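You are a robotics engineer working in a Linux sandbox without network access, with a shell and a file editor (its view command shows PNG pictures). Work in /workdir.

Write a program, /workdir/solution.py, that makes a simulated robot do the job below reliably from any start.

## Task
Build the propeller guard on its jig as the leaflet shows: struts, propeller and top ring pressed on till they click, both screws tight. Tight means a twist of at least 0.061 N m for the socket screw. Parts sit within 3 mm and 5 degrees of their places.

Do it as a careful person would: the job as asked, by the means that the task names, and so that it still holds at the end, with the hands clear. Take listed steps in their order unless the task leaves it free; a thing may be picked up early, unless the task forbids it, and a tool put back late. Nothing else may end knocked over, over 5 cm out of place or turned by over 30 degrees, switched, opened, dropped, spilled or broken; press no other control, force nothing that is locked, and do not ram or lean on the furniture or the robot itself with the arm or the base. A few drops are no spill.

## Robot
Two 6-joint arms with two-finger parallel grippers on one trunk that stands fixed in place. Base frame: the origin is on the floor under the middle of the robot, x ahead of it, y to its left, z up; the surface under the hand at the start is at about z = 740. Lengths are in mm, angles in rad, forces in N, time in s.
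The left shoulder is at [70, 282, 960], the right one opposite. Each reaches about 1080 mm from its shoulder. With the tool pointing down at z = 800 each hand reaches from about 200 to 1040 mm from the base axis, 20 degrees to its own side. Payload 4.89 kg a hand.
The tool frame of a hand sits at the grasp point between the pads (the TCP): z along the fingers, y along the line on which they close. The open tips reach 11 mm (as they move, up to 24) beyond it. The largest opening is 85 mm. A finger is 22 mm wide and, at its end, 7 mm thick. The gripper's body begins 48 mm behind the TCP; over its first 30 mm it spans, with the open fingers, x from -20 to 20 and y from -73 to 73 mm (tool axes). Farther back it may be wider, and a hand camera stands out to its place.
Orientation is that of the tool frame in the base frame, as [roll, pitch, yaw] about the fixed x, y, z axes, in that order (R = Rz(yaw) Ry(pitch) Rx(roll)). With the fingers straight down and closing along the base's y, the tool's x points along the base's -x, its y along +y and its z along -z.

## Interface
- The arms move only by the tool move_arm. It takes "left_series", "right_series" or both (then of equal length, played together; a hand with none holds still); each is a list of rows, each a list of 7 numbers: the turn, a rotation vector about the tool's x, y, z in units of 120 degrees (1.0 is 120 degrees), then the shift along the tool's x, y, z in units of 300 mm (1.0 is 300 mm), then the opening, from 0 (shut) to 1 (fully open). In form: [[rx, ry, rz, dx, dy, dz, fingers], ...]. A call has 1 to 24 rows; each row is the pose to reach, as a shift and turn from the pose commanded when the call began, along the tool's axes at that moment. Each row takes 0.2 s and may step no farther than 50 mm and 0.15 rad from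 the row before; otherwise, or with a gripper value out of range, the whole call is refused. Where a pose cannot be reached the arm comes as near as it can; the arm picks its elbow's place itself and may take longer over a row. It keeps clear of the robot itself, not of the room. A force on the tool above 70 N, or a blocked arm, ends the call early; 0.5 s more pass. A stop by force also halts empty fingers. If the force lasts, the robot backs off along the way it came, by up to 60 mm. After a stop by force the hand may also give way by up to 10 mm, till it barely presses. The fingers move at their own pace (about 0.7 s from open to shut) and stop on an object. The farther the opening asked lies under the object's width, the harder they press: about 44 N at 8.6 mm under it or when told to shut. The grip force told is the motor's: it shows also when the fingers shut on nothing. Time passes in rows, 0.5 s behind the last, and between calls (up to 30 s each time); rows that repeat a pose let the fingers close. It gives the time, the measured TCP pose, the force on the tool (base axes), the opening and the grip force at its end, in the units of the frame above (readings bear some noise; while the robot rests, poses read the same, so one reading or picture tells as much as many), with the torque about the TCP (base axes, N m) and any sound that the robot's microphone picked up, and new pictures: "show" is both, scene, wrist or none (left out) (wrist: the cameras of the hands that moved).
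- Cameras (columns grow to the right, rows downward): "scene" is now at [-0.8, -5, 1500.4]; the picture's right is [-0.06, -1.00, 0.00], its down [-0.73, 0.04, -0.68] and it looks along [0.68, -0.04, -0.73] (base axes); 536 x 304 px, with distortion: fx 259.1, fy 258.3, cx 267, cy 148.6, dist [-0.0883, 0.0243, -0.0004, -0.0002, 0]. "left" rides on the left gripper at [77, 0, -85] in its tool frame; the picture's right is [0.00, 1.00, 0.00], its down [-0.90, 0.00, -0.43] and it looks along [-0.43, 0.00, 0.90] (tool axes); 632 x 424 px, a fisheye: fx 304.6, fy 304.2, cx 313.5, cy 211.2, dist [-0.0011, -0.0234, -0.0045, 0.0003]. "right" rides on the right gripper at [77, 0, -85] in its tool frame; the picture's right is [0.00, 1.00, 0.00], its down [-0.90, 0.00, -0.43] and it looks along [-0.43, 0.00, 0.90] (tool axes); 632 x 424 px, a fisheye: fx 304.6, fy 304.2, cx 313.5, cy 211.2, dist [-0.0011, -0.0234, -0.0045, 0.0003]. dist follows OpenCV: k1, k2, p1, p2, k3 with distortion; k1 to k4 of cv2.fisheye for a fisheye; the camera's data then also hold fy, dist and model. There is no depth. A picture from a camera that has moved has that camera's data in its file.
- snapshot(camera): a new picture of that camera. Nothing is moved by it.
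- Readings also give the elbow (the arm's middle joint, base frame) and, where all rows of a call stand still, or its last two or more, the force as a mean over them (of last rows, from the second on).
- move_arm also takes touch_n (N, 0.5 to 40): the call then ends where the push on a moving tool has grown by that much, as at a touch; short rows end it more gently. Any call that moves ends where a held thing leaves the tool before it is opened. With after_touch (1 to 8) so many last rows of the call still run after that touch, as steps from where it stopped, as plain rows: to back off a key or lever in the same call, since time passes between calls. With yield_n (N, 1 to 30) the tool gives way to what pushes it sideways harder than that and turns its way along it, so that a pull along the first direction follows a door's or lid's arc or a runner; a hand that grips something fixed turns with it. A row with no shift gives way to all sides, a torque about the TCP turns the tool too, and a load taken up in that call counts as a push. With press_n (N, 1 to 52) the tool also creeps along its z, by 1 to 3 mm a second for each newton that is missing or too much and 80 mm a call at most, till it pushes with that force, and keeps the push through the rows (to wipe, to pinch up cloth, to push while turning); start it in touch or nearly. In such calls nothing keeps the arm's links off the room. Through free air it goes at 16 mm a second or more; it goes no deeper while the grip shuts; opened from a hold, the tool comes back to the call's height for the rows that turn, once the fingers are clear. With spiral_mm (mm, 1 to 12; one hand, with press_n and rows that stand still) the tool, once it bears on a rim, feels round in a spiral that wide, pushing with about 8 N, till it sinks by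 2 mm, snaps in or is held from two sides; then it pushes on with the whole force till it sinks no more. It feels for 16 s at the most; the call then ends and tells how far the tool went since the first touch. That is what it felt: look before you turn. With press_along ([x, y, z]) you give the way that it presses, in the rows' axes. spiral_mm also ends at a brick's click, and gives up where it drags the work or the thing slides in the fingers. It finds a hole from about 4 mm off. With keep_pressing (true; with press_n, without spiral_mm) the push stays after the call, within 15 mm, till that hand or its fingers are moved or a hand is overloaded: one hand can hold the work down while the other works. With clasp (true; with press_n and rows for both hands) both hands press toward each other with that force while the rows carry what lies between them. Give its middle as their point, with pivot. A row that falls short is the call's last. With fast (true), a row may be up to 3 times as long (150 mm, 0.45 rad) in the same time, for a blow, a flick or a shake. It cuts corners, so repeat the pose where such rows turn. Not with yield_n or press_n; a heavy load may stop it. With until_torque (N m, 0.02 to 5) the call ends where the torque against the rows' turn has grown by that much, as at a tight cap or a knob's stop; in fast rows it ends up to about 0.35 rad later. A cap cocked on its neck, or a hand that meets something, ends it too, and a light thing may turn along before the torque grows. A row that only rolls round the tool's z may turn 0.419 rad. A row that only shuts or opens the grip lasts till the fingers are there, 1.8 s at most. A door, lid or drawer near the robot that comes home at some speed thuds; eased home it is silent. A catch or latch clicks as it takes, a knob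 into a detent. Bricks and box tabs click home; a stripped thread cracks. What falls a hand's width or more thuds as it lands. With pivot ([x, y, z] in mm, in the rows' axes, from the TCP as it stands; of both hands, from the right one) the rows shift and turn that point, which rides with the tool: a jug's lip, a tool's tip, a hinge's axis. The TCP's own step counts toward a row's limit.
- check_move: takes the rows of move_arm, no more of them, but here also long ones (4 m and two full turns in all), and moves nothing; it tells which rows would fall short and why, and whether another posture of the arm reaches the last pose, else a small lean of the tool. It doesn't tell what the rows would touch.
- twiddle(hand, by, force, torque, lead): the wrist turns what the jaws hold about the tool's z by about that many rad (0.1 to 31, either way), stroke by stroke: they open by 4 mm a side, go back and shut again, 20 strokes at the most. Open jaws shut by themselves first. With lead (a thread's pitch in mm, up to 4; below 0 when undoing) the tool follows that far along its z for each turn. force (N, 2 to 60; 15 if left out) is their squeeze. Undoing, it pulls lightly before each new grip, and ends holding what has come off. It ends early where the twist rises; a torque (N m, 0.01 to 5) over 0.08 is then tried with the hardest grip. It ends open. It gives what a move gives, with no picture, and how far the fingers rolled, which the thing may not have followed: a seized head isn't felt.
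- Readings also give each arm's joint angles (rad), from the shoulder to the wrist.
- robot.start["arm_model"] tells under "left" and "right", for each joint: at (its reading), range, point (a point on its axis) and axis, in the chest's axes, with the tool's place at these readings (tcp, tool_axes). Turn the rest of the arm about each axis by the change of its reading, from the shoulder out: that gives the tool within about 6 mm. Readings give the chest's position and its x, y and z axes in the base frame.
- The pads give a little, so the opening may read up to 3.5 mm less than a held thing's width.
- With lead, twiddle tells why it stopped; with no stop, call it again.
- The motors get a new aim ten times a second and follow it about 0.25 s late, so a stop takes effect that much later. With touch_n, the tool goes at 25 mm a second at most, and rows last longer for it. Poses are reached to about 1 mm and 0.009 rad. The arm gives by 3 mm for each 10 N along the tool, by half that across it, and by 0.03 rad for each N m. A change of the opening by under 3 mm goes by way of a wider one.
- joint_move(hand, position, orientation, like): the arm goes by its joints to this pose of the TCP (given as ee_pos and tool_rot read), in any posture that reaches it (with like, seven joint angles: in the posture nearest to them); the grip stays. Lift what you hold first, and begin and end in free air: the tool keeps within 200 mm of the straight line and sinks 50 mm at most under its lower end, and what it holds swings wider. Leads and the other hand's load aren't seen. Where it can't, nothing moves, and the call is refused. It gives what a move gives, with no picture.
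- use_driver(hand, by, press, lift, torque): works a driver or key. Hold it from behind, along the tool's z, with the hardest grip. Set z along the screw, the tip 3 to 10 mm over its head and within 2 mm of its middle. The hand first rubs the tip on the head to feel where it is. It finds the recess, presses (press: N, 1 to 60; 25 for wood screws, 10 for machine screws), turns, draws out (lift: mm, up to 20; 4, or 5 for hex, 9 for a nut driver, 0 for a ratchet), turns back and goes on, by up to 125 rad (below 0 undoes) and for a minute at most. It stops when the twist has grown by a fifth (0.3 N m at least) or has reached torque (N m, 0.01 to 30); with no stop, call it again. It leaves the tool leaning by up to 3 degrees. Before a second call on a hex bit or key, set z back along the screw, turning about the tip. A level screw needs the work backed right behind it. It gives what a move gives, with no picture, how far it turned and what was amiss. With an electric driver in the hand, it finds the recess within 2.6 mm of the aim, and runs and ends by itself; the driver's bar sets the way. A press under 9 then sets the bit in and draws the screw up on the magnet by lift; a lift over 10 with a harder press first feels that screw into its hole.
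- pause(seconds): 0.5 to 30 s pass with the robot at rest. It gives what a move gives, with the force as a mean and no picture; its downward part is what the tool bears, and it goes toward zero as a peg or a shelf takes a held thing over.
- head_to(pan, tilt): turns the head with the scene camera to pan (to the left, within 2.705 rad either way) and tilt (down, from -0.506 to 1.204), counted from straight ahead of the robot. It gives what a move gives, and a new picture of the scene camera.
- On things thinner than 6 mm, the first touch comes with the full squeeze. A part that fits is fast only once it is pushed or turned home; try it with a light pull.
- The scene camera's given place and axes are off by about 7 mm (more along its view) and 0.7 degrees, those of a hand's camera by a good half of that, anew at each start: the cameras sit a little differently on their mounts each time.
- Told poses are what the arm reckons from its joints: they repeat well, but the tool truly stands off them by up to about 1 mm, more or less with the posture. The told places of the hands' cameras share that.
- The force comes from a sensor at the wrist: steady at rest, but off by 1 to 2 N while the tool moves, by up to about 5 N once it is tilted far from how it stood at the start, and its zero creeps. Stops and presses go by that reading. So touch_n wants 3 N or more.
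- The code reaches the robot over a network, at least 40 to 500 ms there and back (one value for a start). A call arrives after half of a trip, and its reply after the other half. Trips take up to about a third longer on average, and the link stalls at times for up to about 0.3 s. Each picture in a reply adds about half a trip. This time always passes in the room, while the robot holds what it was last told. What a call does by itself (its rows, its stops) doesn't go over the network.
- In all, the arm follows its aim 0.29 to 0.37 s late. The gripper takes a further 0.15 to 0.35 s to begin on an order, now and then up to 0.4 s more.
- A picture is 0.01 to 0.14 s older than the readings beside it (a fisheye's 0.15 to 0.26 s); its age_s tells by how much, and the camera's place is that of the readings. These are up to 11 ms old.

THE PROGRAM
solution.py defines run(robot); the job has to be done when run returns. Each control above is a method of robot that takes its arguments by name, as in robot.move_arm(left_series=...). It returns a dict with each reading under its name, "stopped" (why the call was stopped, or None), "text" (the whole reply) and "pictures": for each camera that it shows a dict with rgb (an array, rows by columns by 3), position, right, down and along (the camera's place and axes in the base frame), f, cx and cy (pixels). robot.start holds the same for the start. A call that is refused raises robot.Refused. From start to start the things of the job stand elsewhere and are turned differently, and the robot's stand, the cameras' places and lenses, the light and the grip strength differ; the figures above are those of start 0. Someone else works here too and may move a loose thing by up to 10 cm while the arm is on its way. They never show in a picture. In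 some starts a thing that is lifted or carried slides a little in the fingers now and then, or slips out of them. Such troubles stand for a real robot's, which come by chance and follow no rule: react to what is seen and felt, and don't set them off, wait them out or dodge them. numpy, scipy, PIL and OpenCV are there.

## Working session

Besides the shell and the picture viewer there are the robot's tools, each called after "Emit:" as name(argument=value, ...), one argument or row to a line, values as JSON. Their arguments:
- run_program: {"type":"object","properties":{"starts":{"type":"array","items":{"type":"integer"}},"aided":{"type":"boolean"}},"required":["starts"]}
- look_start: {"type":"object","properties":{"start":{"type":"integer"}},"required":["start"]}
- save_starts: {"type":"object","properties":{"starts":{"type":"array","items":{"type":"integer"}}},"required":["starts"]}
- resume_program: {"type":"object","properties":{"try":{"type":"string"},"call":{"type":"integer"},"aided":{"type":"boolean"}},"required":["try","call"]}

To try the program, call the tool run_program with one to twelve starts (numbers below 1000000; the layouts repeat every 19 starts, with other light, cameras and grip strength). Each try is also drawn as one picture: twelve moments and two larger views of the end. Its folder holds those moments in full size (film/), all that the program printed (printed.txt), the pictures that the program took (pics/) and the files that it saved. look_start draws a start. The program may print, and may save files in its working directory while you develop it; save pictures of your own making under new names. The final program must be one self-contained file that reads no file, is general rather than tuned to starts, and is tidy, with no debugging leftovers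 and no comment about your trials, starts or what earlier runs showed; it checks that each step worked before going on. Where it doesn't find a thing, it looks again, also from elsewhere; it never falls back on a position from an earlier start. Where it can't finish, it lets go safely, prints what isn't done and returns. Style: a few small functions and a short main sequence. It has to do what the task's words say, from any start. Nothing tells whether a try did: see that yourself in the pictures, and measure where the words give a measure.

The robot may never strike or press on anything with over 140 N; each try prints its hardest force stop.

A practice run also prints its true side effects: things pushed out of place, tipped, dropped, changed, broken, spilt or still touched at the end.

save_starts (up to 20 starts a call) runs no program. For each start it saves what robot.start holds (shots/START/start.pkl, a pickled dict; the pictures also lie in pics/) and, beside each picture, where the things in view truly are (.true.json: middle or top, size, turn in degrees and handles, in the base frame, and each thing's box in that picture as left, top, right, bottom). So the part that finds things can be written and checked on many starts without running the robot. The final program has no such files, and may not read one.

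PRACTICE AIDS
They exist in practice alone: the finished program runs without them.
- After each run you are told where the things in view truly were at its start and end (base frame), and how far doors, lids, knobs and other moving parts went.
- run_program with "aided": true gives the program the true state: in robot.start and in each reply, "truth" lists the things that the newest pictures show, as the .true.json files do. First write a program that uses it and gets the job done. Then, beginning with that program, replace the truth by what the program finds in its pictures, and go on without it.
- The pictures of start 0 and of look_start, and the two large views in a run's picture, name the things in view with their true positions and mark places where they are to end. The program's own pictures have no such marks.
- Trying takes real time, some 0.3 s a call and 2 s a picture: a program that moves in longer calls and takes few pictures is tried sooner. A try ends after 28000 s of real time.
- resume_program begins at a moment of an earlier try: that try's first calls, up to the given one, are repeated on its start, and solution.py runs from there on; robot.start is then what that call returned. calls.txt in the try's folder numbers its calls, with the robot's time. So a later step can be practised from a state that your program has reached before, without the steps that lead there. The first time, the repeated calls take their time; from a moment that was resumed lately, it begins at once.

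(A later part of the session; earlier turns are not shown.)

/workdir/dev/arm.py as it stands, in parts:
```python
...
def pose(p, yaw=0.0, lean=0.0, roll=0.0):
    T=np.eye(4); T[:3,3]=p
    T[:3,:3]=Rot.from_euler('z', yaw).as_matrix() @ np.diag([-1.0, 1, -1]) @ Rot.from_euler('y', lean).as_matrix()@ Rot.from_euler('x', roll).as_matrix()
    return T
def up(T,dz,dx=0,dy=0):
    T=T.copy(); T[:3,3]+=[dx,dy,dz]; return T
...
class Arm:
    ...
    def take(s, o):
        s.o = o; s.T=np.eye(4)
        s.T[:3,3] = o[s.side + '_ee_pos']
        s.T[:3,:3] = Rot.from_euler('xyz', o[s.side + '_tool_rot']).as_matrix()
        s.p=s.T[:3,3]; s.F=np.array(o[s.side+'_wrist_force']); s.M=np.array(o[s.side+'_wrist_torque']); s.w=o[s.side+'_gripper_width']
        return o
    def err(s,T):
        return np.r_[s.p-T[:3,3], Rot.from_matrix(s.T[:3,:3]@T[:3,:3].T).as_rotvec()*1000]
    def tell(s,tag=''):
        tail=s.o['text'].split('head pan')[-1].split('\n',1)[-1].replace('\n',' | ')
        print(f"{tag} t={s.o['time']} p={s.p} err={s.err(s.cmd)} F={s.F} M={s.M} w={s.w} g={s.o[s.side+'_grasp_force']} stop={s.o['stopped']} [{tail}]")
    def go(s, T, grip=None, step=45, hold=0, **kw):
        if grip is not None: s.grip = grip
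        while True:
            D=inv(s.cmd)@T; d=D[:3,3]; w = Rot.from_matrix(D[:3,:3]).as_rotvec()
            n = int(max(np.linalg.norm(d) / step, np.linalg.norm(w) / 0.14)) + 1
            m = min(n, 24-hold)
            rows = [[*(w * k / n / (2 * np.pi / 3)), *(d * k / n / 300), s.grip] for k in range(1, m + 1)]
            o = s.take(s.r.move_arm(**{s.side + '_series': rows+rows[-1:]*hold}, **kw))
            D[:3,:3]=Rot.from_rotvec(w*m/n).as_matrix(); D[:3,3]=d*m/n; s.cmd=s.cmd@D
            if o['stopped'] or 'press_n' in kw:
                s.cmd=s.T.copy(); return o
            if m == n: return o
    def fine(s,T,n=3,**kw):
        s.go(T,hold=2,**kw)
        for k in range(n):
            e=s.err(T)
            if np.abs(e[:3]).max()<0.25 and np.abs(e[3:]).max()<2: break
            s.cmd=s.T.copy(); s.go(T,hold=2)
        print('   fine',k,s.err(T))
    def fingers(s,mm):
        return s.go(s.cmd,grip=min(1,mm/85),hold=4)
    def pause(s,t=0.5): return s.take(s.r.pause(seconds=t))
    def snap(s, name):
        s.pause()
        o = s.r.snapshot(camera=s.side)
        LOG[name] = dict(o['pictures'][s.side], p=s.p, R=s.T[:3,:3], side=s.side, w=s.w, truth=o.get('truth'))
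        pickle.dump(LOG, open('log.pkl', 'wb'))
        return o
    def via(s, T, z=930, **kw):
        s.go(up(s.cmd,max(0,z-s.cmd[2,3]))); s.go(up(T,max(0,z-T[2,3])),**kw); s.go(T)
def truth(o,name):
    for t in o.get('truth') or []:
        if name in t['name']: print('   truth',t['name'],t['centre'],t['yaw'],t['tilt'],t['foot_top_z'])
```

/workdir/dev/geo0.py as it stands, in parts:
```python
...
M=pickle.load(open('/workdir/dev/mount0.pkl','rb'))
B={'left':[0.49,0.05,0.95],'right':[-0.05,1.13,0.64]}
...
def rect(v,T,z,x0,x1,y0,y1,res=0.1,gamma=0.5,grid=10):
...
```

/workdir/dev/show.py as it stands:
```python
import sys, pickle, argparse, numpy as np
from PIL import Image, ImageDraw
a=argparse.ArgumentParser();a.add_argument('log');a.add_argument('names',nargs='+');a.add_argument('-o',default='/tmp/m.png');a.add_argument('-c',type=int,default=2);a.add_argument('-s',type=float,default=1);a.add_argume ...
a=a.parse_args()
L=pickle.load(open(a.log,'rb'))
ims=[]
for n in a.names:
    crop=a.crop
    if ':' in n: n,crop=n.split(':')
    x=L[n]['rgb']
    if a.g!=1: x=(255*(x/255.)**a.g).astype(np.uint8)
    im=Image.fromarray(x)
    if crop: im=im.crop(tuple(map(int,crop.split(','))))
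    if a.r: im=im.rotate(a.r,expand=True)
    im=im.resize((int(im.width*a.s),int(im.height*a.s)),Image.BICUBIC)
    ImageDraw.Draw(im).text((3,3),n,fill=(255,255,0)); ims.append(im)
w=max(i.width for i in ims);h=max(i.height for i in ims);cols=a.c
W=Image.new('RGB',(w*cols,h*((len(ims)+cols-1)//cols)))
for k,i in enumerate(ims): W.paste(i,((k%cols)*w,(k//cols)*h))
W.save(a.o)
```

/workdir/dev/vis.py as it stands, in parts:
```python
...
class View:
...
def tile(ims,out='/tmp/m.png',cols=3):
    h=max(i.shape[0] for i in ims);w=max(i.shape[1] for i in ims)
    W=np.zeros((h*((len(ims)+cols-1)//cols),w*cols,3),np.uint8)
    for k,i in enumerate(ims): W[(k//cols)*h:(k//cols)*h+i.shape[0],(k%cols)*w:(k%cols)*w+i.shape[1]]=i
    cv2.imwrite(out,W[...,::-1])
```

View /tmp/m.png

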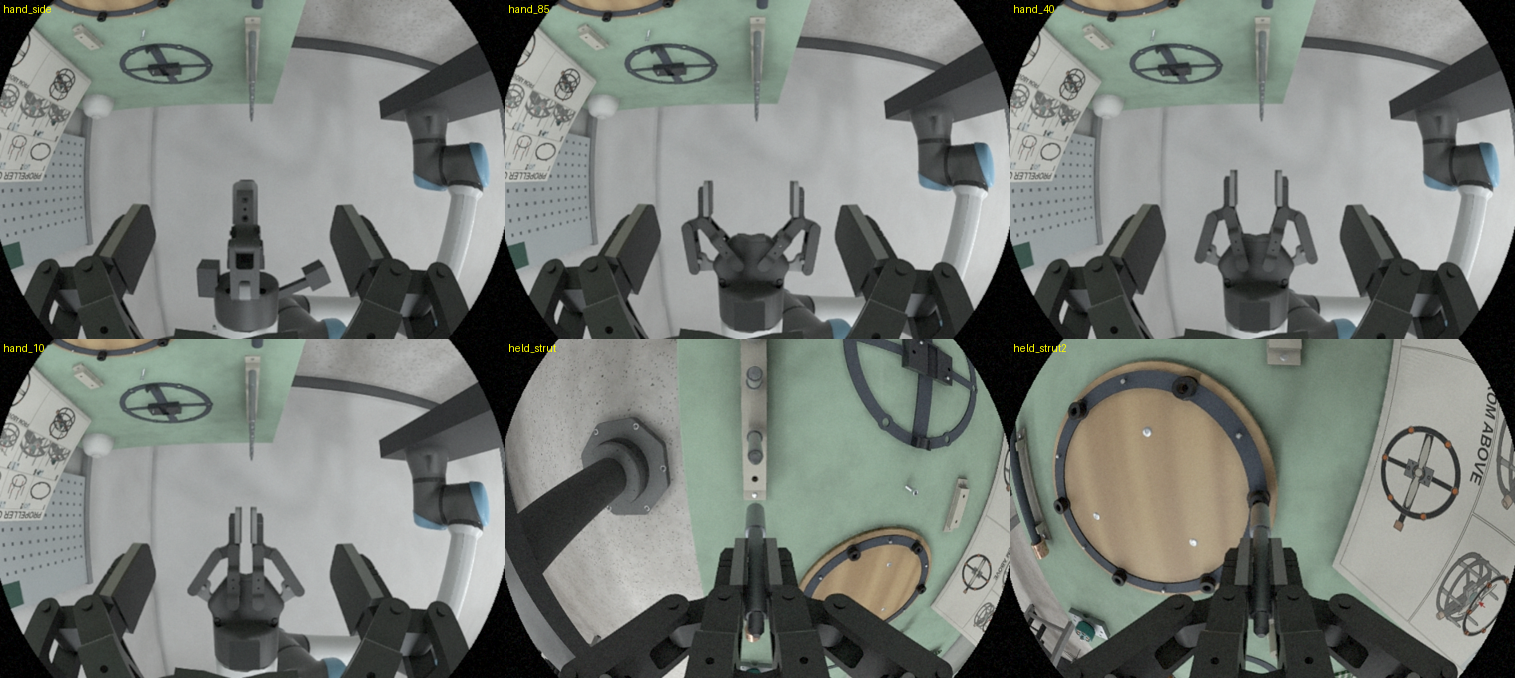

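```bash
cd /workdir/dev; cat > geo3.py <<'E'
from geo0 import *
L5=pickle.load(open('/workdir/runs/005_start0/log.pkl','rb'))
def V5(n):
    d=dict(L5[n]); d['position']=np.array(d['position'])-B[d['side']]; return View(d,M[d['side']])
T=np.eye(4); T[:3,:3]=np.array([[-1,0,0],[0,0,-1],[0,-1,0]]).T*1.0; T[:3,:3]=np.c_[[1,0,0],[0,0,1],[0,-1,0]]; T[:3,3]=[600.4,99.9,1000.4]
tile([rect(V5(n),T,0,-110,110,-40,160,0.55,0.6,20) for n in ('hand_side','hand_85','hand_40','hand_10')],cols=4)
E
python3 geo3.py; cd ..; grep -n "" runs/005_start0/calls.txt | tail -5
cat dev/arm.py > solution.py; cat >> solution.py <<'E'

def run(robot):
    L, R = Arm(robot, 'left'), Arm(robot, 'right')
    print(robot.check_move(left_series=[[0,0,0,0,0,0,1]])['text'])
    T=pose([763,100,930],0)
    L.go(T); L.pause(); L.cmd=L.T.copy(); T=L.cmd.copy()
    for k in range(1,9):
        L.go(up(T,0,0.25*k,0)); a=L.err(T); L.pause(); print(0.25*k,a,L.err(T))
    for k in range(7,-3,-1):
        L.go(up(T,0,0.25*k,0)); a=L.err(T); L.pause(); print(0.25*k,a,L.err(T))
    for d in ((0,5,0),(0,-5,0),(0,0,5),(0,0,-5),(5,0,0),(5,0,0),(20,0,0),(20,0,0),(40,0,0)):
        L.go(up(T,*d)); L.go(T); a=L.err(T); L.pause(); print(d,a,L.err(T))
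E
```

```text
154:154 275.5 s move_arm
155:155 278.9 s move_arm
156:156 280.0 s move_arm
157:157 281.2 s pause
158:158 281.5 s snapshot
```

View /tmp/m.png

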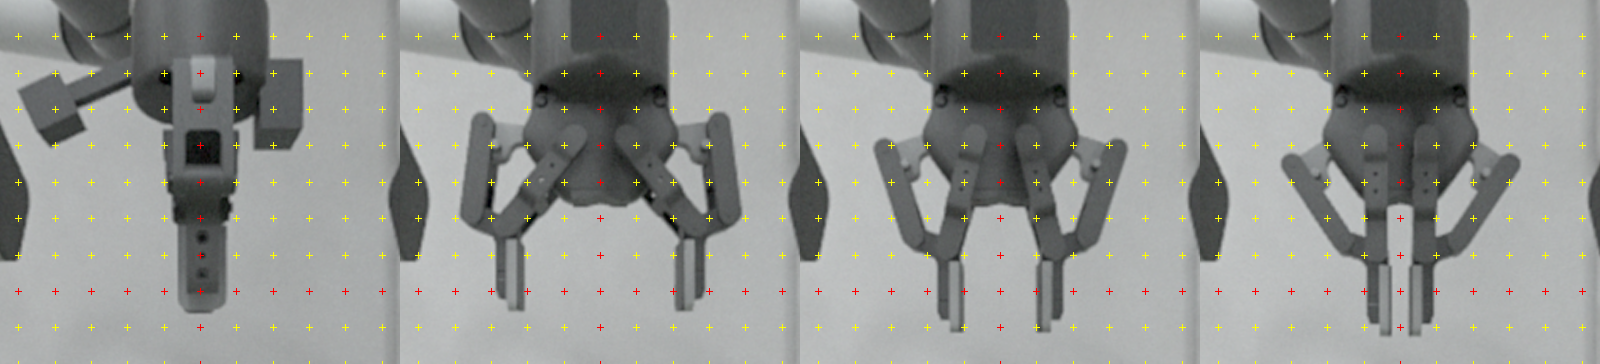

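Emit:
run_program(
  starts=[0],
  aided=true,
)

```text
start 0: the program ran to its end; ended at 79 s after 66 calls; force stops 0; side effects: none; picture: runs/006_start0/film.png
truly, at the start (base frame, mm): spoked middle ring middle [789.0, 328.0, 751.0], turned -94.0 degrees; carbon arm tube middle [587.0, 20.0, 760.0], turned -90.0 degrees; motor clamp middle [585.0, -216.0, 761.0], turned -101.0 degrees; guard strut middle [593.0, 408.0, 802.0], turned -90.0 degrees; guard strut middle [593.0, 362.0, 802.0], turned -90.0 degrees; guard strut middle [593.0, 317.0, 802.0], turned -90.0 degrees; guard strut middle [593.0, 272.0, 802.0], turned -90.0 degrees; guard strut middle [593.0, 227.0, 802.0], turned -90.0 degrees; guard strut middle [593.0, 182.0, 802.0], turned -90.0 degrees; socket screw middle [825.0, -149.0, 750.0], turned -173.0 degrees; socket screw middle [777.0, 171.0, 750.0], turned 120.0 degrees; white propeller middle [850.0, -388.0, 755.0], turned 113.0 degrees; top guard ring middle [790.0, -344.0, 747.0], turned -81.0 degrees; lower guard ring middle [763.0, 0.0, 754.0], turned -90.0 degrees; red hex key middle [885.0, -172.0, 797.0], turned -90.0 degrees
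truly, at the end (base frame, mm): spoked middle ring middle [789.0, 328.0, 751.0], turned -94.0 degrees; carbon arm tube middle [587.0, 20.0, 760.0], turned -90.0 degrees; motor clamp middle [585.0, -216.0, 761.0], turned -101.0 degrees; guard strut middle [593.0, 408.0, 802.0], turned -90.0 degrees; guard strut middle [593.0, 362.0, 802.0], turned -90.0 degrees; guard strut middle [593.0, 317.0, 802.0], turned -90.0 degrees; guard strut middle [593.0, 272.0, 802.0], turned -90.0 degrees; guard strut middle [593.0, 227.0, 802.0], turned -90.0 degrees; guard strut middle [593.0, 182.0, 802.0], turned -90.0 degrees; socket screw middle [825.0, -149.0, 750.0], turned -173.0 degrees; socket screw middle [777.0, 171.0, 750.0], turned 120.0 degrees; white propeller middle [850.0, -388.0, 755.0], turned 113.0 degrees; top guard ring middle [790.0, -344.0, 747.0], turned -81.0 degrees; lower guard ring middle [763.0, 0.0, 754.0], turned -90.0 degrees; red hex key middle [885.0, -172.0, 797.0], turned -90.0 degrees; leaflet middle [1066.0, 115.0, 873.0], turned -100.0 degrees
every row is in reach
0.25 [-0.2 -0.9 -0.1  0.   0.   0. ] [-0.2 -0.8 -0.1  0.   0.   0. ]
0.5 [-0.2 -0.8 -0.1  0.   0.   0. ] [-0.2 -0.8 -0.1  0.   0.   0. ]
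0.75 [ 0.9 -1.   0.   0.   0.   0. ] [ 0.8 -1.1  0.1  0.   0.   0. ]
1.0 [ 0.8 -1.1  0.1  0.   0.   0. ] [ 0.8 -1.1  0.1  0.   0.   0. ]
1.25 [ 0.8 -1.1  0.1  0.   0.   0. ] [ 0.8 -1.1  0.1  0.   0.   0. ]
1.5 [ 0.8 -1.1  0.1  0.   0.   0. ] [ 0.8 -1.1  0.1  0.   0.   0. ]
1.75 [ 0.8 -1.1  0.1  0.   0.   0. ] [ 0.8 -1.1  0.1  0.   0.   0. ]
2.0 [ 1.5 -1.2  0.1  0.   0.   0. ] [ 1.5 -1.3  0.1  0.   0.   0. ]
1.75 [ 1.5 -1.3  0.1  0.   0.   0. ] [ 1.5 -1.3  0.1  0.   0.   0. ]
1.5 [ 0.7 -1.3 -0.1  0.   0.   0. ] [ 0.7 -1.2  0.   0.   0.   0. ]
1.25 [ 0.7 -1.2  0.   0.   0.   0. ] [ 0.7 -1.2  0.   0.   0.   0. ]
1.0 [ 0.7 -1.2  0.   0.   0.   0. ] [ 0.7 -1.2  0.   0.   0.   0. ]
0.75 [ 0.7 -1.2  0.   0.   0.   0. ] [ 0.7 -1.2  0.   0.   0.   0. ]
0.5 [ 0.7 -1.2  0.   0.   0.   0. ] [ 0.7 -1.2  0.   0.   0.   0. ]
0.25 [-0.2 -1.1  0.   0.   0.   0. ] [-0.2 -1.1  0.1  0.   0.   0. ]
0.0 [-0.2 -1.1  0.1  0.   0.   0. ] [-0.2 -1.1  0.1  0.   0.   0. ]
-0.25 [-0.2 -1.1  0.1  0.   0.   0. ] [-0.2 -1.1  0.1  0.   0.   0. ]
-0.5 [-0.2 -1.1  0.1  0.   0.   0. ] [-0.2 -1.1  0.1  0.   0.   0. ]
(0, 5, 0) [-0.3 -1.2 -0.1  0.   0.   0. ] [-0.3 -1.2  0.   0.   0.   0. ]
(0, -5, 0) [ 0.3 -1.   0.3  0.   0.   0. ] [ 0.2 -1.1  0.2  0.   0.   0. ]
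(0, 0, 5) [ 0.1 -1.1  0.1  0.   0.   0. ] [ 0.1 -0.9  0.1  0.   0.   0. ]
(0, 0, -5) [ 0.2 -1.5 -0.4  0.   0.   0. ] [ 0.1 -1.6 -0.3  0.   0.   0. ]
(5, 0, 0) [ 0.4 -1.1  0.1  0.   0.   0. ] [ 0.3 -1.1  0.1  0.   0.   0. ]
(5, 0, 0) [ 0.2 -1.4  0.   0.   0.   0. ] [ 0.2 -1.3  0.   0.   0.   0. ]
(20, 0, 0) [ 0.1 -1.3  0.1  0.   0.   0. ] [-0.1 -1.2  0.2  0.   0.   0. ]
(20, 0, 0) [-0.1 -1.2  0.3  0.   0.   0. ] [-0.2 -1.2  0.4  0.   0.   0. ]
(40, 0, 0) [-0.1 -1.4  0.8  0.   0.   0. ] [-0.3 -1.2  0.1  0.   0.   0. ]
```

```bash
cd /workdir
python3 - <<'E'
import pickle,numpy as np
for n in ('Tmid','Tclamp'):
    T=pickle.load(open(f'/tmp/{n}.pkl','rb')); print(T[:3,3],np.arctan2(T[1,0],T[0,0]))
s=open('/workdir/dev/arm.py').read()
a=s.index('    def fine('); b=s.index('    def fingers')
s=s[:a]+'''    def sync(s):
        s.pause(); s.cmd=s.T.copy()
    def fine(s,T,**kw):
        s.go(up(T,4),hold=3); e=s.err(s.cmd); s.cmd[:3,3]=s.p
        if np.abs(e[3:]).max()>3: s.cmd=s.T.copy()
        s.go(T,hold=2); print('   fine',e,s.err(T))
'''+s[b:]
s=s.replace("""                s.cmd=s.T.copy(); return o""","""                s.cmd[2,3]=s.p[2]; return o""")
s=s.replace("""        tail=s.o['text'].split('head pan')[-1].split('\\n',1)[-1].replace('\\n',' | ')""","""        tail=' | '.join(l[:150] for l in s.o['text'].split('\\n') if not l.startswith(('left_','right_','time','chest','head','left j','right j')) and l!=s.o['stopped'])""").replace("stop={s.o['stopped']}","stop={str(s.o['stopped'])[:75]}")
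open('/workdir/dev/arm.py','w').write(s)
E
```

```text
[788.69109593 327.82229208 740.10124061] -0.07117634014764462
[ 584.65268007 -216.02205525  740.33175265] -0.2007551264245714
```

```bash
cd /workdir; cat dev/arm.py > solution.py; cat >> solution.py <<'E'

def run(robot):
    L, R = Arm(robot, 'left'), Arm(robot, 'right')
    J=np.array([763.1,0.2]); H=np.pi/2
    # middle ring
    S=pose([788.7,327.8,759.5],-H-0.0712)
    L.via(up(S,40),grip=1); L.snap('mid_before'); L.fine(S); L.fingers(0); L.tell('grip')
    L.go(up(S,20),step=10); L.go(up(S,160)); L.tell('lift'); L.snap('mid_held')
    G=pose([*J,866+19.5],-H)
    L.go(up(G,20)); L.fine(G); truth(L.snap('mid_over'),'middle')
    L.go(up(G,-25),step=3,touch_n=5); L.tell('touch'); truth(L.snap('mid_over2'),'middle')
    L.go(up(G,-80),step=5,touch_n=5); L.tell('touch')
    L.go(L.cmd,hold=6,press_n=10); L.tell('press')
    L.fingers(85); L.go(up(L.cmd,120)); L.sync(); L.tell('up'); truth(L.snap('mid_done'),'middle')
    L.via(pose([600,400,1000],0))
    # tube
    S=pose([587.5,20.37-10,760+14],-H)
    R.via(up(S,40),grip=35/85); R.snap('tube_before'); R.fine(S); R.fingers(0); R.tell('grip')
    R.go(up(S,20),step=10); R.go(up(S,160)); R.snap('tube_held')
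    G=pose([J[0],J[1]-65-10+0.5,806+14],-H)
    R.go(up(G,100)); R.fine(up(G,12)); R.snap('tube_over'); R.go(up(G,-6),step=3,touch_n=4); R.tell('touch')
    R.fingers(28); R.go(up(R.cmd,100)); R.sync(); truth(R.snap('tube_done'),'tube')
    # clamp
    S=pose([584.65,-216.02,740+12+3+22.5],-0.2008)
    R.via(up(S,40),grip=55/85); R.snap('clamp_before'); R.fine(S); R.fingers(0); R.tell('grip')
    R.go(up(S,20),step=10); R.go(up(S,160)); R.snap('clamp_held')
    G=pose([*J,806+37.5],0)
    R.go(up(G,100)); R.fine(up(G,12)); R.snap('clamp_over'); R.go(up(G,-6),step=3,touch_n=5); R.tell('touch')
    R.go(R.cmd,hold=6,press_n=10); R.tell('press')
    R.fingers(50); R.go(up(R.cmd,60)); R.sync(); truth(R.snap('clamp_done'),'clamp')
    # screw
    S=pose([825.3-3,-149,740+16+24-0.5],0)
    R.via(up(S,30),grip=20/85); R.snap('screw_before'); R.go(up(S,30,40)); R.snap('screw_before2'); R.go(up(S,30)); R.fine(S); R.snap('screw_before3')
E
```

```text
(no output)
```

Emit:
resume_program(
  try="005_start0",
  call=157,
  aided=true,
)

```text
start 0: the program ran to its end; ended at 417 s after 90 calls; force stops 0; side effects: guard strut4 is still touched; picture: runs/007_start0/film.png
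truly, at the start (base frame, mm): spoked middle ring middle [789.0, 328.0, 751.0], turned -94.0 degrees; carbon arm tube middle [587.0, 20.0, 760.0], turned -90.0 degrees; motor clamp middle [585.0, -216.0, 761.0], turned -101.0 degrees; guard strut middle [593.0, 408.0, 802.0], turned -90.0 degrees; guard strut middle [593.0, 362.0, 802.0], turned -90.0 degrees; guard strut middle [593.0, 317.0, 802.0], turned -90.0 degrees; guard strut middle [593.0, 272.0, 802.0], turned -90.0 degrees; guard strut middle [593.0, 227.0, 802.0], turned -90.0 degrees; guard strut middle [593.0, 182.0, 802.0], turned -90.0 degrees; socket screw middle [825.0, -149.0, 750.0], turned -173.0 degrees; socket screw middle [777.0, 171.0, 750.0], turned 120.0 degrees; white propeller middle [850.0, -388.0, 755.0], turned 113.0 degrees; top guard ring middle [790.0, -344.0, 747.0], turned -81.0 degrees; lower guard ring middle [763.0, 0.0, 754.0], turned -90.0 degrees; red hex key middle [885.0, -172.0, 797.0], turned -90.0 degrees
truly, at the end (base frame, mm): spoked middle ring middle [794.0, 328.0, 751.0], turned -94.0 degrees; carbon arm tube middle [729.0, -57.0, 758.0], turned -92.0 degrees; motor clamp middle [766.0, 0.0, 778.0], turned -89.0 degrees; guard strut middle [662.0, 0.0, 807.0], turned -90.0 degrees; guard strut middle [712.0, 87.0, 807.0], turned -90.0 degrees; guard strut middle [712.0, -88.0, 807.0], turned -90.0 degrees; guard strut middle [813.0, 87.0, 807.0], turned -90.0 degrees; guard strut middle [813.0, -83.0, 808.0], turned -90.0 degrees; guard strut middle [864.0, 0.0, 807.0], turned -90.0 degrees; socket screw middle [825.0, -149.0, 750.0], turned -173.0 degrees; socket screw middle [777.0, 171.0, 750.0], turned 120.0 degrees; white propeller middle [850.0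, -388.0, 755.0], turned 113.0 degrees; top guard ring middle [790.0, -344.0, 747.0], turned -81.0 degrees; red hex key middle [888.0, -172.0, 797.0], turned -90.0 degrees; lower guard ring middle [763.0, 0.0, 754.0], turned -90.0 degrees; leaflet middle [1066.0, 115.0, 873.0], turned -100.0 degrees
 -1.45 -0.59] F=[0.1 1.3 0.8] M=[-0.28 -0.04  0.  ] w=72.2 g=43.2 stop=None []
lift t=298.6 p=[788.8 327.6 919.9] err=[ 0.1  -0.2   0.   -1.97  0.55 -0.6 ] F=[ 1.  -0.4  0.5] M=[0.1  0.17 0.  ] w=0.0 g=33.4 stop=stopped in row 4 (left hand): the held thing left the tool; the commanded p []
   fine [ 0.1  -0.4  -0.1  -3.    3.59  2.2 ] [ 0.2   0.5   0.1   3.99 -5.6  -4.81]
   truth spoked middle ring [794.0, 328.0, 751.0] -94.0 0 [740.0, 762.0]
touch t=310.5 p=[763.2   0.7 860.6] err=[ 0.1   0.5   0.1   3.99 -3.6  -4.8 ] F=[ 0.3 -0.2  1.1] M=[0.05 0.06 0.01] w=0.0 g=35.0 stop=None []
   truth spoked middle ring [794.0, 328.0, 751.0] -94.0 0 [740.0, 762.0]
touch t=315.5 p=[763.2   0.8 805.3] err=[ 0.1   0.6  -0.2   3.99 -3.6  -4.8 ] F=[-0.4 -0.2  0.5] M=[ 0.04 -0.05 -0.02] w=0.0 g=34.5 stop=None []
press t=317.8 p=[763.6   0.8 780. ] err=[ 0.5   0.6   0.    3.99 -5.6  -4.81] F=[ 0.7 -0.5  0.5] M=[0.1  0.14 0.01] w=0.0 g=34.8 stop=None []
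up t=323.3 p=[763.2   0.8 899.7] err=[0. 0. 0. 0. 0. 0.] F=[ 0.7 -0.5 -0.1] M=[ 0.09  0.15 -0.01] w=85.1 g=0.1 stop=None []
   truth spoked middle ring [794.0, 328.0, 751.0] -94.0 0 [740.0, 762.0]
   fine [ 0.3  -0.37 -0.2  -2.   -1.59 -1.79] [ 0.1   0.23 -0.3  -2.   -1.59 -1.79]
grip t=344.4 p=[587.6  10.6 773.7] err=[ 0.1   0.23 -0.3  -2.   -1.59 -1.79] F=[-0.1  0.7  0.3] M=[-0.11 -0.05  0.02] w=15.5 g=43.9 stop=None []
   fine [ 0.    0.4   0.   -2.   -1.59 -1.79] [-0.2  -0.8  -0.2  -2.   -1.59 -1.79]
touch t=358.4 p=[763.1 -74.7 819.9] err=[ 0.   -0.4   0.   -2.   -1.59 -1.79] F=[-0.4  0.8  0.7] M=[-0.07 -0.09  0.  ] w=15.5 g=43.8 stop=stopped in row 7 (right hand): the force on the tool changed by as much as  []
   truth carbon arm tube [730.0, -57.0, 758.0] -93.0 124 [739.0, 776.0]
   fine [-0.35  0.32 -0.1   1.96  1.64  2.21] [1.05 0.22 0.   1.96 1.64 2.21]
grip t=378.2 p=[ 585.6 -215.7  777.7] err=[ 0.95  0.32  0.2   1.56 -0.32  2.21] F=[-0.4  0.6  0.1] M=[-0.06 -0.1   0.01] w=34.8 g=42.8 stop=None []
   fine [ 0.4   0.6  -0.4   3.59  0.    0.41] [ 0.4  -0.4   0.2  -5.59  2.   -0.59]
touch t=392.9 p=[762.8  -0.  837.8] err=[-0.3  -0.2   0.3  -5.59  2.   -0.59] F=[-0.5  1.  -1.4] M=[-0.11 -0.07  0.04] w=34.8 g=43.6 stop=None []
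press t=395.2 p=[763.4   0.1 809. ] err=[ 0.3  -0.1   0.   -5.59  2.   -0.59] F=[-0.9  0.5 -1.2] M=[-0.06 -0.16  0.02] w=34.8 g=43.3 stop=None []
   truth motor clamp [766.0, 0.0, 778.0] -90.0 15 [748.0, 808.0]
   fine [ 0.8  -0.1   0.    3.59  0.    0.59] [-0.2   0.1   0.2   3.59  0.    0.59]
```

```bash
cd /workdir; head -4 runs/007_start0/printed.txt; head -16 runs/007_start0/calls.txt | tail -12; sed -n 158,175p runs/007_start0/calls.txt | tr '\n' ';'; python3 dev/show.py runs/007_start0/log.pkl mid_before mid_held tube_held clamp_held screw_before2 screw_before3 -c 3 -s 0.8 -g 0.7
```

```text
   fine [-1.1  -0.3  -0.7  -2.25 -3.44 -0.59] [ 0.8  -0.5  -0.6  -2.11 -1.45 -0.59]
grip t=294.6 p=[789.3 327.8 759.3] err=[ 0.6   0.   -0.2  -2.11 -1.45 -0.59] F=[0.1 1.3 0.8] M=[-0.28 -0.04  0.  ] w=72.2 g=43.2 stop=None []
lift t=298.6 p=[788.8 327.6 919.9] err=[ 0.1  -0.2   0.   -1.97  0.55 -0.6 ] F=[ 1.  -0.4  0.5] M=[0.1  0.17 0.  ] w=0.0 g=33.4 stop=stopped in row 4 (left hand): the held thing left the tool; the commanded p []
   fine [ 0.1  -0.4  -0.1  -3.    3.59  2.2 ] [ 0.2   0.5   0.1   3.99 -5.6  -4.81]
5 11.0 s pause
6 11.3 s snapshot
7 14.7 s move_arm
8 16.6 s move_arm
9 17.9 s pause
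10 18.2 s snapshot
11 20.8 s move_arm
12 22.1 s pause
13 22.3 s snapshot
14 25.0 s move_arm
15 26.2 s pause
16 26.5 s snapshot
158 282.3 s move_arm;159 285.7 s move_arm;160 287.2 s move_arm;161 288.5 s pause;162 288.8 s snapshot;163 290.6 s move_arm;164 292.1 s move_arm;165 294.6 s move_arm;166 296.2 s move_arm;167 298.6 s move_arm;168 299.8 s pause;169 300.1 s snapshot;170 302.9 s move_arm;171 304.6 s move_arm;172 306.1 s move_arm;173 307.4 s pause;174 307.7 s snapshot;175 310.5 s move_arm;
```

View /tmp/m.png

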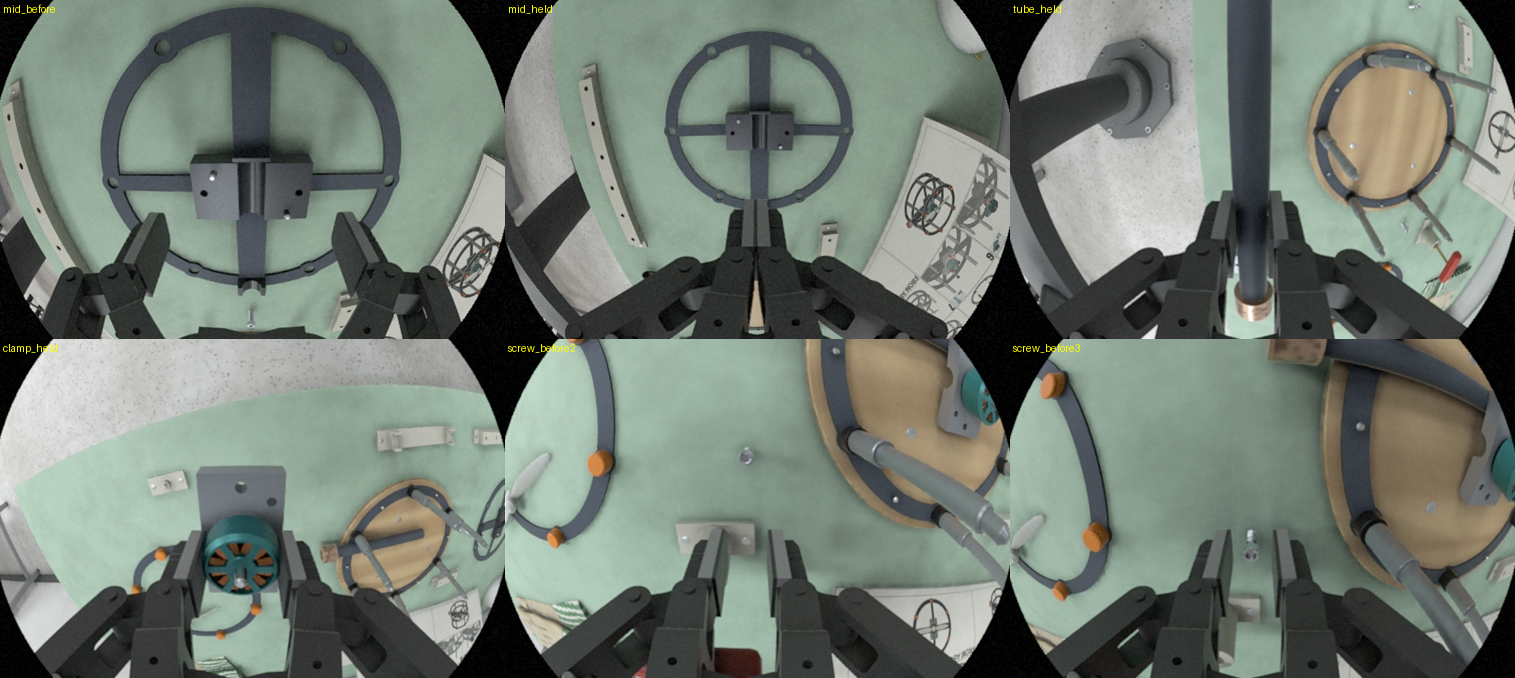

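```bash
cd /workdir; cat dev/arm.py > solution.py; cat >> solution.py <<'E'

def run(robot):
    L = Arm(robot, 'left', 0)
    S=L.cmd.copy()
    for dz in (3,10,20,40,60,100,160):
        L.go(up(S,dz),step=10); L.tell(f'lift{dz}'); truth(L.snap(f'l{dz}'),'middle')
    L.go(up(S,160,-100,0)); L.tell('side');truth(L.snap(f'side'),'middle')
    L.go(up(S,260,-100,0)); L.tell('up');truth(L.snap(f'up'),'middle')
E
```

```text
(no output)
```

Emit:
resume_program(
  try="007_start0",
  call=165,
  aided=true,
)

```text
start 0: the program ran to its end; ended at 323 s after 27 calls; force stops 0; side effects: guard mid is still touched; picture: runs/008_start0/film.png
truly, at the start (base frame, mm): spoked middle ring middle [789.0, 328.0, 751.0], turned -94.0 degrees; carbon arm tube middle [587.0, 20.0, 760.0], turned -90.0 degrees; motor clamp middle [585.0, -216.0, 761.0], turned -101.0 degrees; guard strut middle [593.0, 408.0, 802.0], turned -90.0 degrees; guard strut middle [593.0, 362.0, 802.0], turned -90.0 degrees; guard strut middle [593.0, 317.0, 802.0], turned -90.0 degrees; guard strut middle [593.0, 272.0, 802.0], turned -90.0 degrees; guard strut middle [593.0, 227.0, 802.0], turned -90.0 degrees; guard strut middle [593.0, 182.0, 802.0], turned -90.0 degrees; socket screw middle [825.0, -149.0, 750.0], turned -173.0 degrees; socket screw middle [777.0, 171.0, 750.0], turned 120.0 degrees; white propeller middle [850.0, -388.0, 755.0], turned 113.0 degrees; top guard ring middle [790.0, -344.0, 747.0], turned -81.0 degrees; lower guard ring middle [763.0, 0.0, 754.0], turned -90.0 degrees; red hex key middle [885.0, -172.0, 797.0], turned -90.0 degrees
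truly, at the end (base frame, mm): spoked middle ring middle [689.0, 328.0, 1011.0], turned -94.0 degrees; carbon arm tube middle [587.0, 20.0, 760.0], turned -90.0 degrees; motor clamp middle [585.0, -216.0, 761.0], turned -101.0 degrees; guard strut middle [662.0, 0.0, 807.0], turned -89.0 degrees; guard strut middle [712.0, 88.0, 807.0], turned -90.0 degrees; guard strut middle [713.0, -87.0, 807.0], turned -90.0 degrees; guard strut middle [813.0, 88.0, 807.0], turned -90.0 degrees; guard strut middle [814.0, -87.0, 807.0], turned -90.0 degrees; guard strut middle [864.0, 0.0, 807.0], turned -90.0 degrees; socket screw middle [777.0, 171.0, 750.0], turned 120.0 degrees; white propeller middle [850.0, -388.0, 755.0], turned 113.0 degrees; top guard ring middle [790.0, -344.0, 747.0], turned -81.0 degrees; lower guard ring middle [763.0, 0.0, 754.0], turned -90.0 degrees; red hex key middle [885.0, -172.0, 797.0], turned -90.0 degrees
lift3 t=295.8 p=[789.3 328.1 761.8] err=[-0.1  0.3 -0.6 -0.   0.  -0. ] F=[-0.1  0.9 -1.6] M=[-0.11  0.01 -0.02] w=72.2 g=43.4 stop=None []
   truth spoked middle ring [789.0, 328.0, 754.0] -94.0 0 [743.0, 765.0]
lift10 t=298.6 p=[789.1 327.9 769. ] err=[-0.3  0.1 -0.4 -0.   0.  -0. ] F=[ 1.1 -0.4 -1. ] M=[0.09 0.17 0.  ] w=72.2 g=43.2 stop=None []
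   truth spoked middle ring [789.0, 328.0, 761.0] -94.0 0 [750.0, 772.0]
lift20 t=301.3 p=[789.1 328.1 779.6] err=[-0.3  0.3  0.2 -0.   0.  -0. ] F=[-0.4  0.4 -1.1] M=[-0.03 -0.03 -0.01] w=72.2 g=43.0 stop=None []
   truth spoked middle ring [789.0, 328.0, 771.0] -94.0 0 [760.0, 782.0]
lift40 t=304.5 p=[789.2 327.9 799.3] err=[-0.2  0.1 -0.1 -0.   0.  -0. ] F=[ 0.  -0.3 -1. ] M=[ 0.03  0.03 -0.01] w=72.2 g=43.1 stop=None []
   truth spoked middle ring [789.0, 328.0, 791.0] -94.0 0 [780.0, 802.0]
lift60 t=307.7 p=[789.  327.7 819.1] err=[-0.4 -0.1 -0.3 -0.   0.  -0. ] F=[-0.7  0.2 -1.5] M=[-0.02 -0.06 -0.01] w=72.2 g=43.3 stop=None []
   truth spoked middle ring [789.0, 328.0, 811.0] -94.0 0 [800.0, 822.0]
lift100 t=311.0 p=[789.1 327.7 859.2] err=[-0.3  -0.1  -0.2  -0.14 -1.99  0.  ] F=[ 0.4  0.6 -1.6] M=[-0.06  0.09 -0.01] w=72.2 g=43.6 stop=None []
   truth spoked middle ring [789.0, 328.0, 851.0] -94.0 0 [840.0, 862.0]
lift160 t=315.0 p=[789.1 327.8 919.2] err=[-0.3   0.   -0.2  -0.14 -1.99  0.  ] F=[ 0.8  0.3 -1.2] M=[-0.01  0.13 -0.01] w=72.2 g=43.4 stop=None []
   truth spoked middle ring [789.0, 328.0, 911.0] -94.0 0 [900.0, 922.0]
side t=318.2 p=[689.5 327.9 919.1] err=[ 0.1   0.1  -0.3  -0.14 -1.99  0.  ] F=[ 0.6 -0.5 -0.3] M=[ 0.08  0.12 -0.02] w=72.2 g=42.8 stop=None []
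   truth spoked middle ring [690.0, 328.0, 911.0] -94.0 0 [900.0, 922.0]
up t=321.4 p=[ 689.2  327.7 1019.6] err=[-0.2 -0.1  0.2 -0.   0.  -0. ] F=[ 0.7 -0.2 -1.5] M=[ 0.03  0.12 -0.03] w=72.2 g=42.9 stop=None []
   truth spoked middle ring [689.0, 328.0, 1011.0] -94.0 0 [1000.0, 1022.0]
```

```bash
cd /workdir; tail -1 runs/008_start0/calls.txt; cat dev/arm.py > solution.py; cat >> solution.py <<'E'
def held(A):
    if A.w<3 or 'left the tool' in str(A.o['stopped']): A.tell('LOST'); raise SystemExit
def run(robot):
    L, R = Arm(robot, 'left',0), Arm(robot, 'right')
    J=np.array([763.1,0.2]); H=np.pi/2
    G=pose([J[0]+0.4,J[1],866+19.2],-H)
    L.go(up(G,60)); L.fine(G); truth(L.snap('mid_over'),'middle'); held(L)
    L.go(up(G,-25),step=3,touch_n=5); L.tell('touch'); truth(L.snap('mid_over2'),'middle')
    L.go(up(G,-80),step=5,touch_n=5); L.tell('touch')
    L.go(L.cmd,hold=6,press_n=10); L.tell('press')
    L.fingers(85); L.go(up(L.cmd,120)); L.sync(); L.tell('up'); truth(L.snap('mid_done'),'middle')
    L.via(pose([600,400,1000],0))
    # tube
    S=pose([587.5,20.37-10,760+14],-H)
    R.via(up(S,40),grip=35/85); R.fine(S); R.fingers(0); R.tell('grip')
    R.go(up(S,20),step=10); R.go(up(S,160)); held(R)
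    G=pose([J[0],J[1]-65-10,806+14],-H)
    R.go(up(G,100)); R.fine(up(G,12)); R.snap('tube_over'); held(R); R.go(up(G,-6),step=3,touch_n=4); R.tell('touch')
    R.fingers(28); R.go(up(R.cmd,100)); R.sync(); truth(R.snap('tube_done'),'tube')
    # clamp
    S=pose([584.65,-216.02,740+12+3+22.5],-0.2008)
    R.via(up(S,40),grip=55/85); R.fine(S); R.fingers(0); R.tell('grip'); e=R.err(S)
    R.go(up(S,20),step=10); R.go(up(S,160)); R.snap('clamp_held'); held(R)
    G=pose([J[0]+e[0],J[1],806+37.5],0)
    R.go(up(G,100)); R.fine(up(G,12)); R.snap('clamp_over'); R.go(up(G,-6),step=3,touch_n=5); R.tell('touch')
    R.go(R.cmd,hold=6,press_n=10); R.tell('press')
    R.fingers(50); R.go(up(R.cmd,60)); R.sync(); truth(R.snap('clamp_done'),'clamp')
    R.via(pose([600,-400,1000],0))
    # screw
    S=pose([777.35,170.9+3,740+16+24-0.5],H)
    L.via(up(S,30),grip=20/85); L.fine(S); L.snap('screw_before'); L.fingers(0); L.tell('grip'); e=L.err(S); L.snap('screw_grip')
    L.go(up(S,20),step=10); L.go(up(S,160)); truth(L.snap('screw_held'),'screw'); held(L)
    G=pose([J[0]-29-3+e[1],J[1],818+39.5],0)
    L.go(up(G,80)); L.fine(up(G,4)); L.snap('screw_over'); L.go(up(G,-16),step=2,touch_n=3); L.tell('touch'); truth(L.snap('screw_in'),'screw')
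    L.fingers(16); L.go(up(L.cmd,30)); L.sync(); truth(L.snap('screw_done'),'screw'); L.go(up(L.cmd,30,50));L.snap('screw_done2')
    L.via(pose([600,400,1000],0)); L.pause()
E
```

```text
192 322.9 s snapshot
```

Emit:
resume_program(
  try="008_start0",
  call=191,
  aided=true,
)

```text
start 0: the program ran to its end; ended at 476 s after 96 calls; force stops 0; side effects: none; picture: runs/009_start0/film.png
truly, at the start (base frame, mm): spoked middle ring middle [789.0, 328.0, 751.0], turned -94.0 degrees; carbon arm tube middle [587.0, 20.0, 760.0], turned -90.0 degrees; motor clamp middle [585.0, -216.0, 761.0], turned -101.0 degrees; guard strut middle [593.0, 408.0, 802.0], turned -90.0 degrees; guard strut middle [593.0, 362.0, 802.0], turned -90.0 degrees; guard strut middle [593.0, 317.0, 802.0], turned -90.0 degrees; guard strut middle [593.0, 272.0, 802.0], turned -90.0 degrees; guard strut middle [593.0, 227.0, 802.0], turned -90.0 degrees; guard strut middle [593.0, 182.0, 802.0], turned -90.0 degrees; socket screw middle [825.0, -149.0, 750.0], turned -173.0 degrees; socket screw middle [777.0, 171.0, 750.0], turned 120.0 degrees; white propeller middle [850.0, -388.0, 755.0], turned 113.0 degrees; top guard ring middle [790.0, -344.0, 747.0], turned -81.0 degrees; lower guard ring middle [763.0, 0.0, 754.0], turned -90.0 degrees; red hex key middle [885.0, -172.0, 797.0], turned -90.0 degrees
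truly, at the end (base frame, mm): spoked middle ring middle [763.0, 0.0, 802.0], turned -90.0 degrees; carbon arm tube middle [763.0, -65.0, 805.0], turned -90.0 degrees; motor clamp middle [763.0, 0.0, 827.0], turned -90.0 degrees; guard strut middle [662.0, 0.0, 807.0], turned -90.0 degrees; guard strut middle [712.0, 87.0, 807.0], turned -90.0 degrees; guard strut middle [712.0, -88.0, 807.0], turned -90.0 degrees; guard strut middle [813.0, 87.0, 807.0], turned -90.0 degrees; guard strut middle [813.0, -88.0, 807.0], turned -90.0 degrees; guard strut middle [864.0, 0.0, 807.0], turned -90.0 degrees; socket screw middle [825.0, -149.0, 750.0], turned -173.0 degrees; socket screw middle [728.0, 0.0, 828.0], turned 30.0 degrees; white propeller middle [850.0, -388.0, 755.0], turned 113.0 degrees; top guard ring middle [790.0, -344.0, 747.0], turned -81.0 degrees; red hex key middle [885.0, -172.0, 797.0], turned -90.0 degrees
1 9.5] M=[-0.15  0.4   0.01] w=72.2 g=43.4 stop=None []
up t=347.5 p=[763.    0.  924.6] err=[0. 0. 0. 0. 0. 0.] F=[0.2 0.2 0. ] M=[-0.02  0.06 -0.01] w=85.1 g=0.0 stop=None []
   truth spoked middle ring [763.0, 0.0, 802.0] -90.0 0 [791.0, 813.0]
   fine [-0.2  -0.57 -0.1  -2.   -0.41 -1.8 ] [-0.1   0.33 -0.2  -2.   -0.41 -1.8 ]
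grip t=368.2 p=[587.4  10.7 773.9] err=[-0.1   0.33 -0.1  -2.   -0.41 -1.8 ] F=[0.2 0.5 0.2] M=[-0.07 -0.03  0.03] w=15.5 g=43.9 stop=None []
   fine [ 0.4  -0.3  -0.1  -2.   -0.41 -1.8 ] [-0.4   0.7  -0.4  -2.   -0.41 -1.8 ]
touch t=380.8 p=[763.1 -74.1 819.2] err=[ 0.   0.7  0.  -3.  -0.4 -1.8] F=[-0.2  0.9  0.4] M=[-0.1  -0.08  0.04] w=15.5 g=44.0 stop=stopped in row 7 (right hand): the force on the tool changed by as much as  []
   truth carbon arm tube [763.0, -65.0, 805.0] -90.0 6 [792.0, 819.0]
   fine [ 0.25 -0.08 -0.3   3.52 -0.71  2.21] [ 0.45  0.02 -0.2   3.52 -0.71  2.21]
grip t=398.8 p=[ 585.1 -215.9  777.4] err=[ 0.45  0.12 -0.1   1.56 -0.32  2.21] F=[0.  1.  0.1] M=[-0.12 -0.02  0.02] w=34.8 g=43.1 stop=None []
   fine [ 0.65  0.5  -0.7   0.59 -2.   -1.59] [-0.65 -0.5   0.1   0.59 -2.   -1.59]
touch t=413.6 p=[762.7  -0.5 842.9] err=[-0.85 -0.7   0.    0.59 -2.   -1.59] F=[-0.6  0.6  0.6] M=[-0.03 -0.08  0.02] w=34.8 g=43.0 stop=stopped in row 7 (right hand): the force on the tool changed by as much as  []
press t=415.9 p=[762.7  -0.5 842.9] err=[-0.85 -0.7   0.    1.59 -2.   -1.59] F=[-2.8 -0.6  9.5] M=[-0.06  0.01  0.04] w=34.8 g=43.0 stop=None []
   truth motor clamp [763.0, 0.0, 827.0] -90.0 0 [806.0, 849.0]
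   fine [-1.65  0.6   0.5   4.98  6.6   4.81] [ 0.25  0.1  -0.8  -5.   -0.4  -4.2 ]
grip t=441.7 p=[777.7 173.9 778.8] err=[ 0.35  0.   -0.7  -5.   -0.4  -4.2 ] F=[ 1.2 -0.2  0.6] M=[0.04 0.21 0.02] w=8.1 g=43.4 stop=None []
   truth socket screw [825.0, -149.0, 750.0] -173.0 0 [740.0, 761.0]
   truth socket screw [777.0, 171.0, 911.0] 120.0 1 [900.0, 921.0]
   fine [-0.2   0.5  -0.2  -1.59  2.   -3.59] [-0.4  -0.5   0.3  -1.59  2.   -3.59]
touch t=458.4 p=[730.6  -0.2 856.3] err=[-0.5  -0.4   0.   -1.59  2.   -3.59] F=[0.4 0.  1.2] M=[0.   0.08 0.03] w=8.1 g=43.8 stop=stopped in row 5 (left hand): the force on the tool changed by as much as w []
   truth socket screw [825.0, -149.0, 750.0] -173.0 0 [740.0, 761.0]
   truth socket screw [728.0, 0.0, 828.0] 30.0 1 [818.0, 839.0]
   truth socket screw [825.0, -149.0, 750.0] -173.0 0 [740.0, 761.0]
   truth socket screw [728.0, 0.0, 828.0] 30.0 0 [818.0, 839.0]
```

```bash
cd /workdir; head -7 runs/009_start0/printed.txt | cut -c1-220; sed -n 248,262p runs/009_start0/calls.txt | tr '\n' ';'; cat dev/arm.py > solution.py; cat >> solution.py <<'E'
def held(A):
    if A.w<3 or 'left the tool' in str(A.o['stopped']): A.tell('LOST'); raise SystemExit
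def run(robot):
    L, R = Arm(robot, 'left',1), Arm(robot, 'right')
    J=np.array([763.1,0.2]); H=np.pi/2
    R.via(pose([600,-400,1000],0),grip=1)
    # screw
    S=pose([777.35,170.9-3,740+16+24-0.5],H)
    L.via(up(S,30),grip=20/85); L.fine(S); L.fingers(0); L.tell('grip'); e=L.err(S)
    L.go(up(S,20),step=10); L.go(up(S,160)); held(L)
    G=pose([J[0]-29-3+e[1],J[1],818+39.5],0)
    L.go(up(G,80)); L.fine(up(G,4)); L.snap('screw_over'); L.go(up(G,-16),step=2,touch_n=3); L.tell('touch'); truth(L.snap('screw_in'),'screw')
    L.fingers(16); L.go(up(L.cmd,30)); L.sync(); truth(L.snap('screw_done'),'screw'); L.go(up(L.cmd,30,50));L.snap('screw_done2')
    L.via(pose([600,400,1000],0)); L.pause()
    # key
    S=pose([883.6,-172.2,840+8],H)
    R.via(up(S,40),grip=35/85); R.snap('key_before'); R.fine(S); R.fingers(0); R.tell('grip'); truth(R.snap('key_grip'),'key')
    R.go(up(S,50),step=10); R.go(up(S,120)); truth(R.snap('key_held'),'key'); held(R)
    G=pose([J[0]-29,J[1],826+6+103],0)
    R.go(up(G,40)); R.fine(G); truth(R.snap('key_over'),'key')
    print(R.o['text'])
    R.take(robot.use_driver(hand='right',by=60,press=10,lift=5,torque=0.15)); R.tell('driver'); print(R.o['text'][-700:])
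    o=R.snap('key_after'); truth(o,'key'); truth(o,'screw')
E
```

```text
   fine [ 1.4   0.1  -0.9   5.    1.6   2.21] [-0.1   0.3   0.1  -5.    3.59  1.19]
   truth spoked middle ring [763.0, 1.0, 877.0] -90.0 0 [865.0, 889.0]
touch t=334.6 p=[763.4   0.3 860. ] err=[-0.1   0.1  -0.2  -4.    3.59  0.2 ] F=[ 0.6  0.8 -0.2] M=[-0.12  0.1   0.  ] w=72.2 g=43.8 stop=None []
   truth spoked middle ring [763.0, 1.0, 852.0] -90.0 0 [840.0, 864.0]
touch t=339.7 p=[763.6   0.3 810.2] err=[ 0.1   0.1   0.   -5.    1.59  0.2 ] F=[ 0.8 -1.   0.1] M=[ 0.09  0.15 -0.07] w=72.2 g=43.0 stop=stopped in row 12 (left hand): the force on the tool changed by as much as  []
press t=342.0 p=[763.6  -0.1 809.6] err=[ 0.1  -0.3   0.   -6.   -5.59  0.22] F=[0.6 0.1 9.5] M=[-0.15  0.4   0.01] w=72.2 g=43.4 stop=None []
up t=347.5 p=[763.    0.  924.6] err=[0. 0. 0. 0. 0. 0.] F=[0.2 0.2 0. ] M=[-0.02  0.06 -0.01] w=85.1 g=0.0 stop=None []
248 421.2 s pause;249 422.5 s pause;250 422.8 s snapshot;251 424.0 s move_arm;252 427.1 s move_arm;253 428.2 s move_arm;254 429.3 s move_arm;255 432.6 s move_arm;256 434.1 s move_arm;257 435.8 s move_arm;258 437.3 s move_arm;259 438.5 s pause;260 438.8 s snapshot;261 441.7 s move_arm;262 442.9 s pause;
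```

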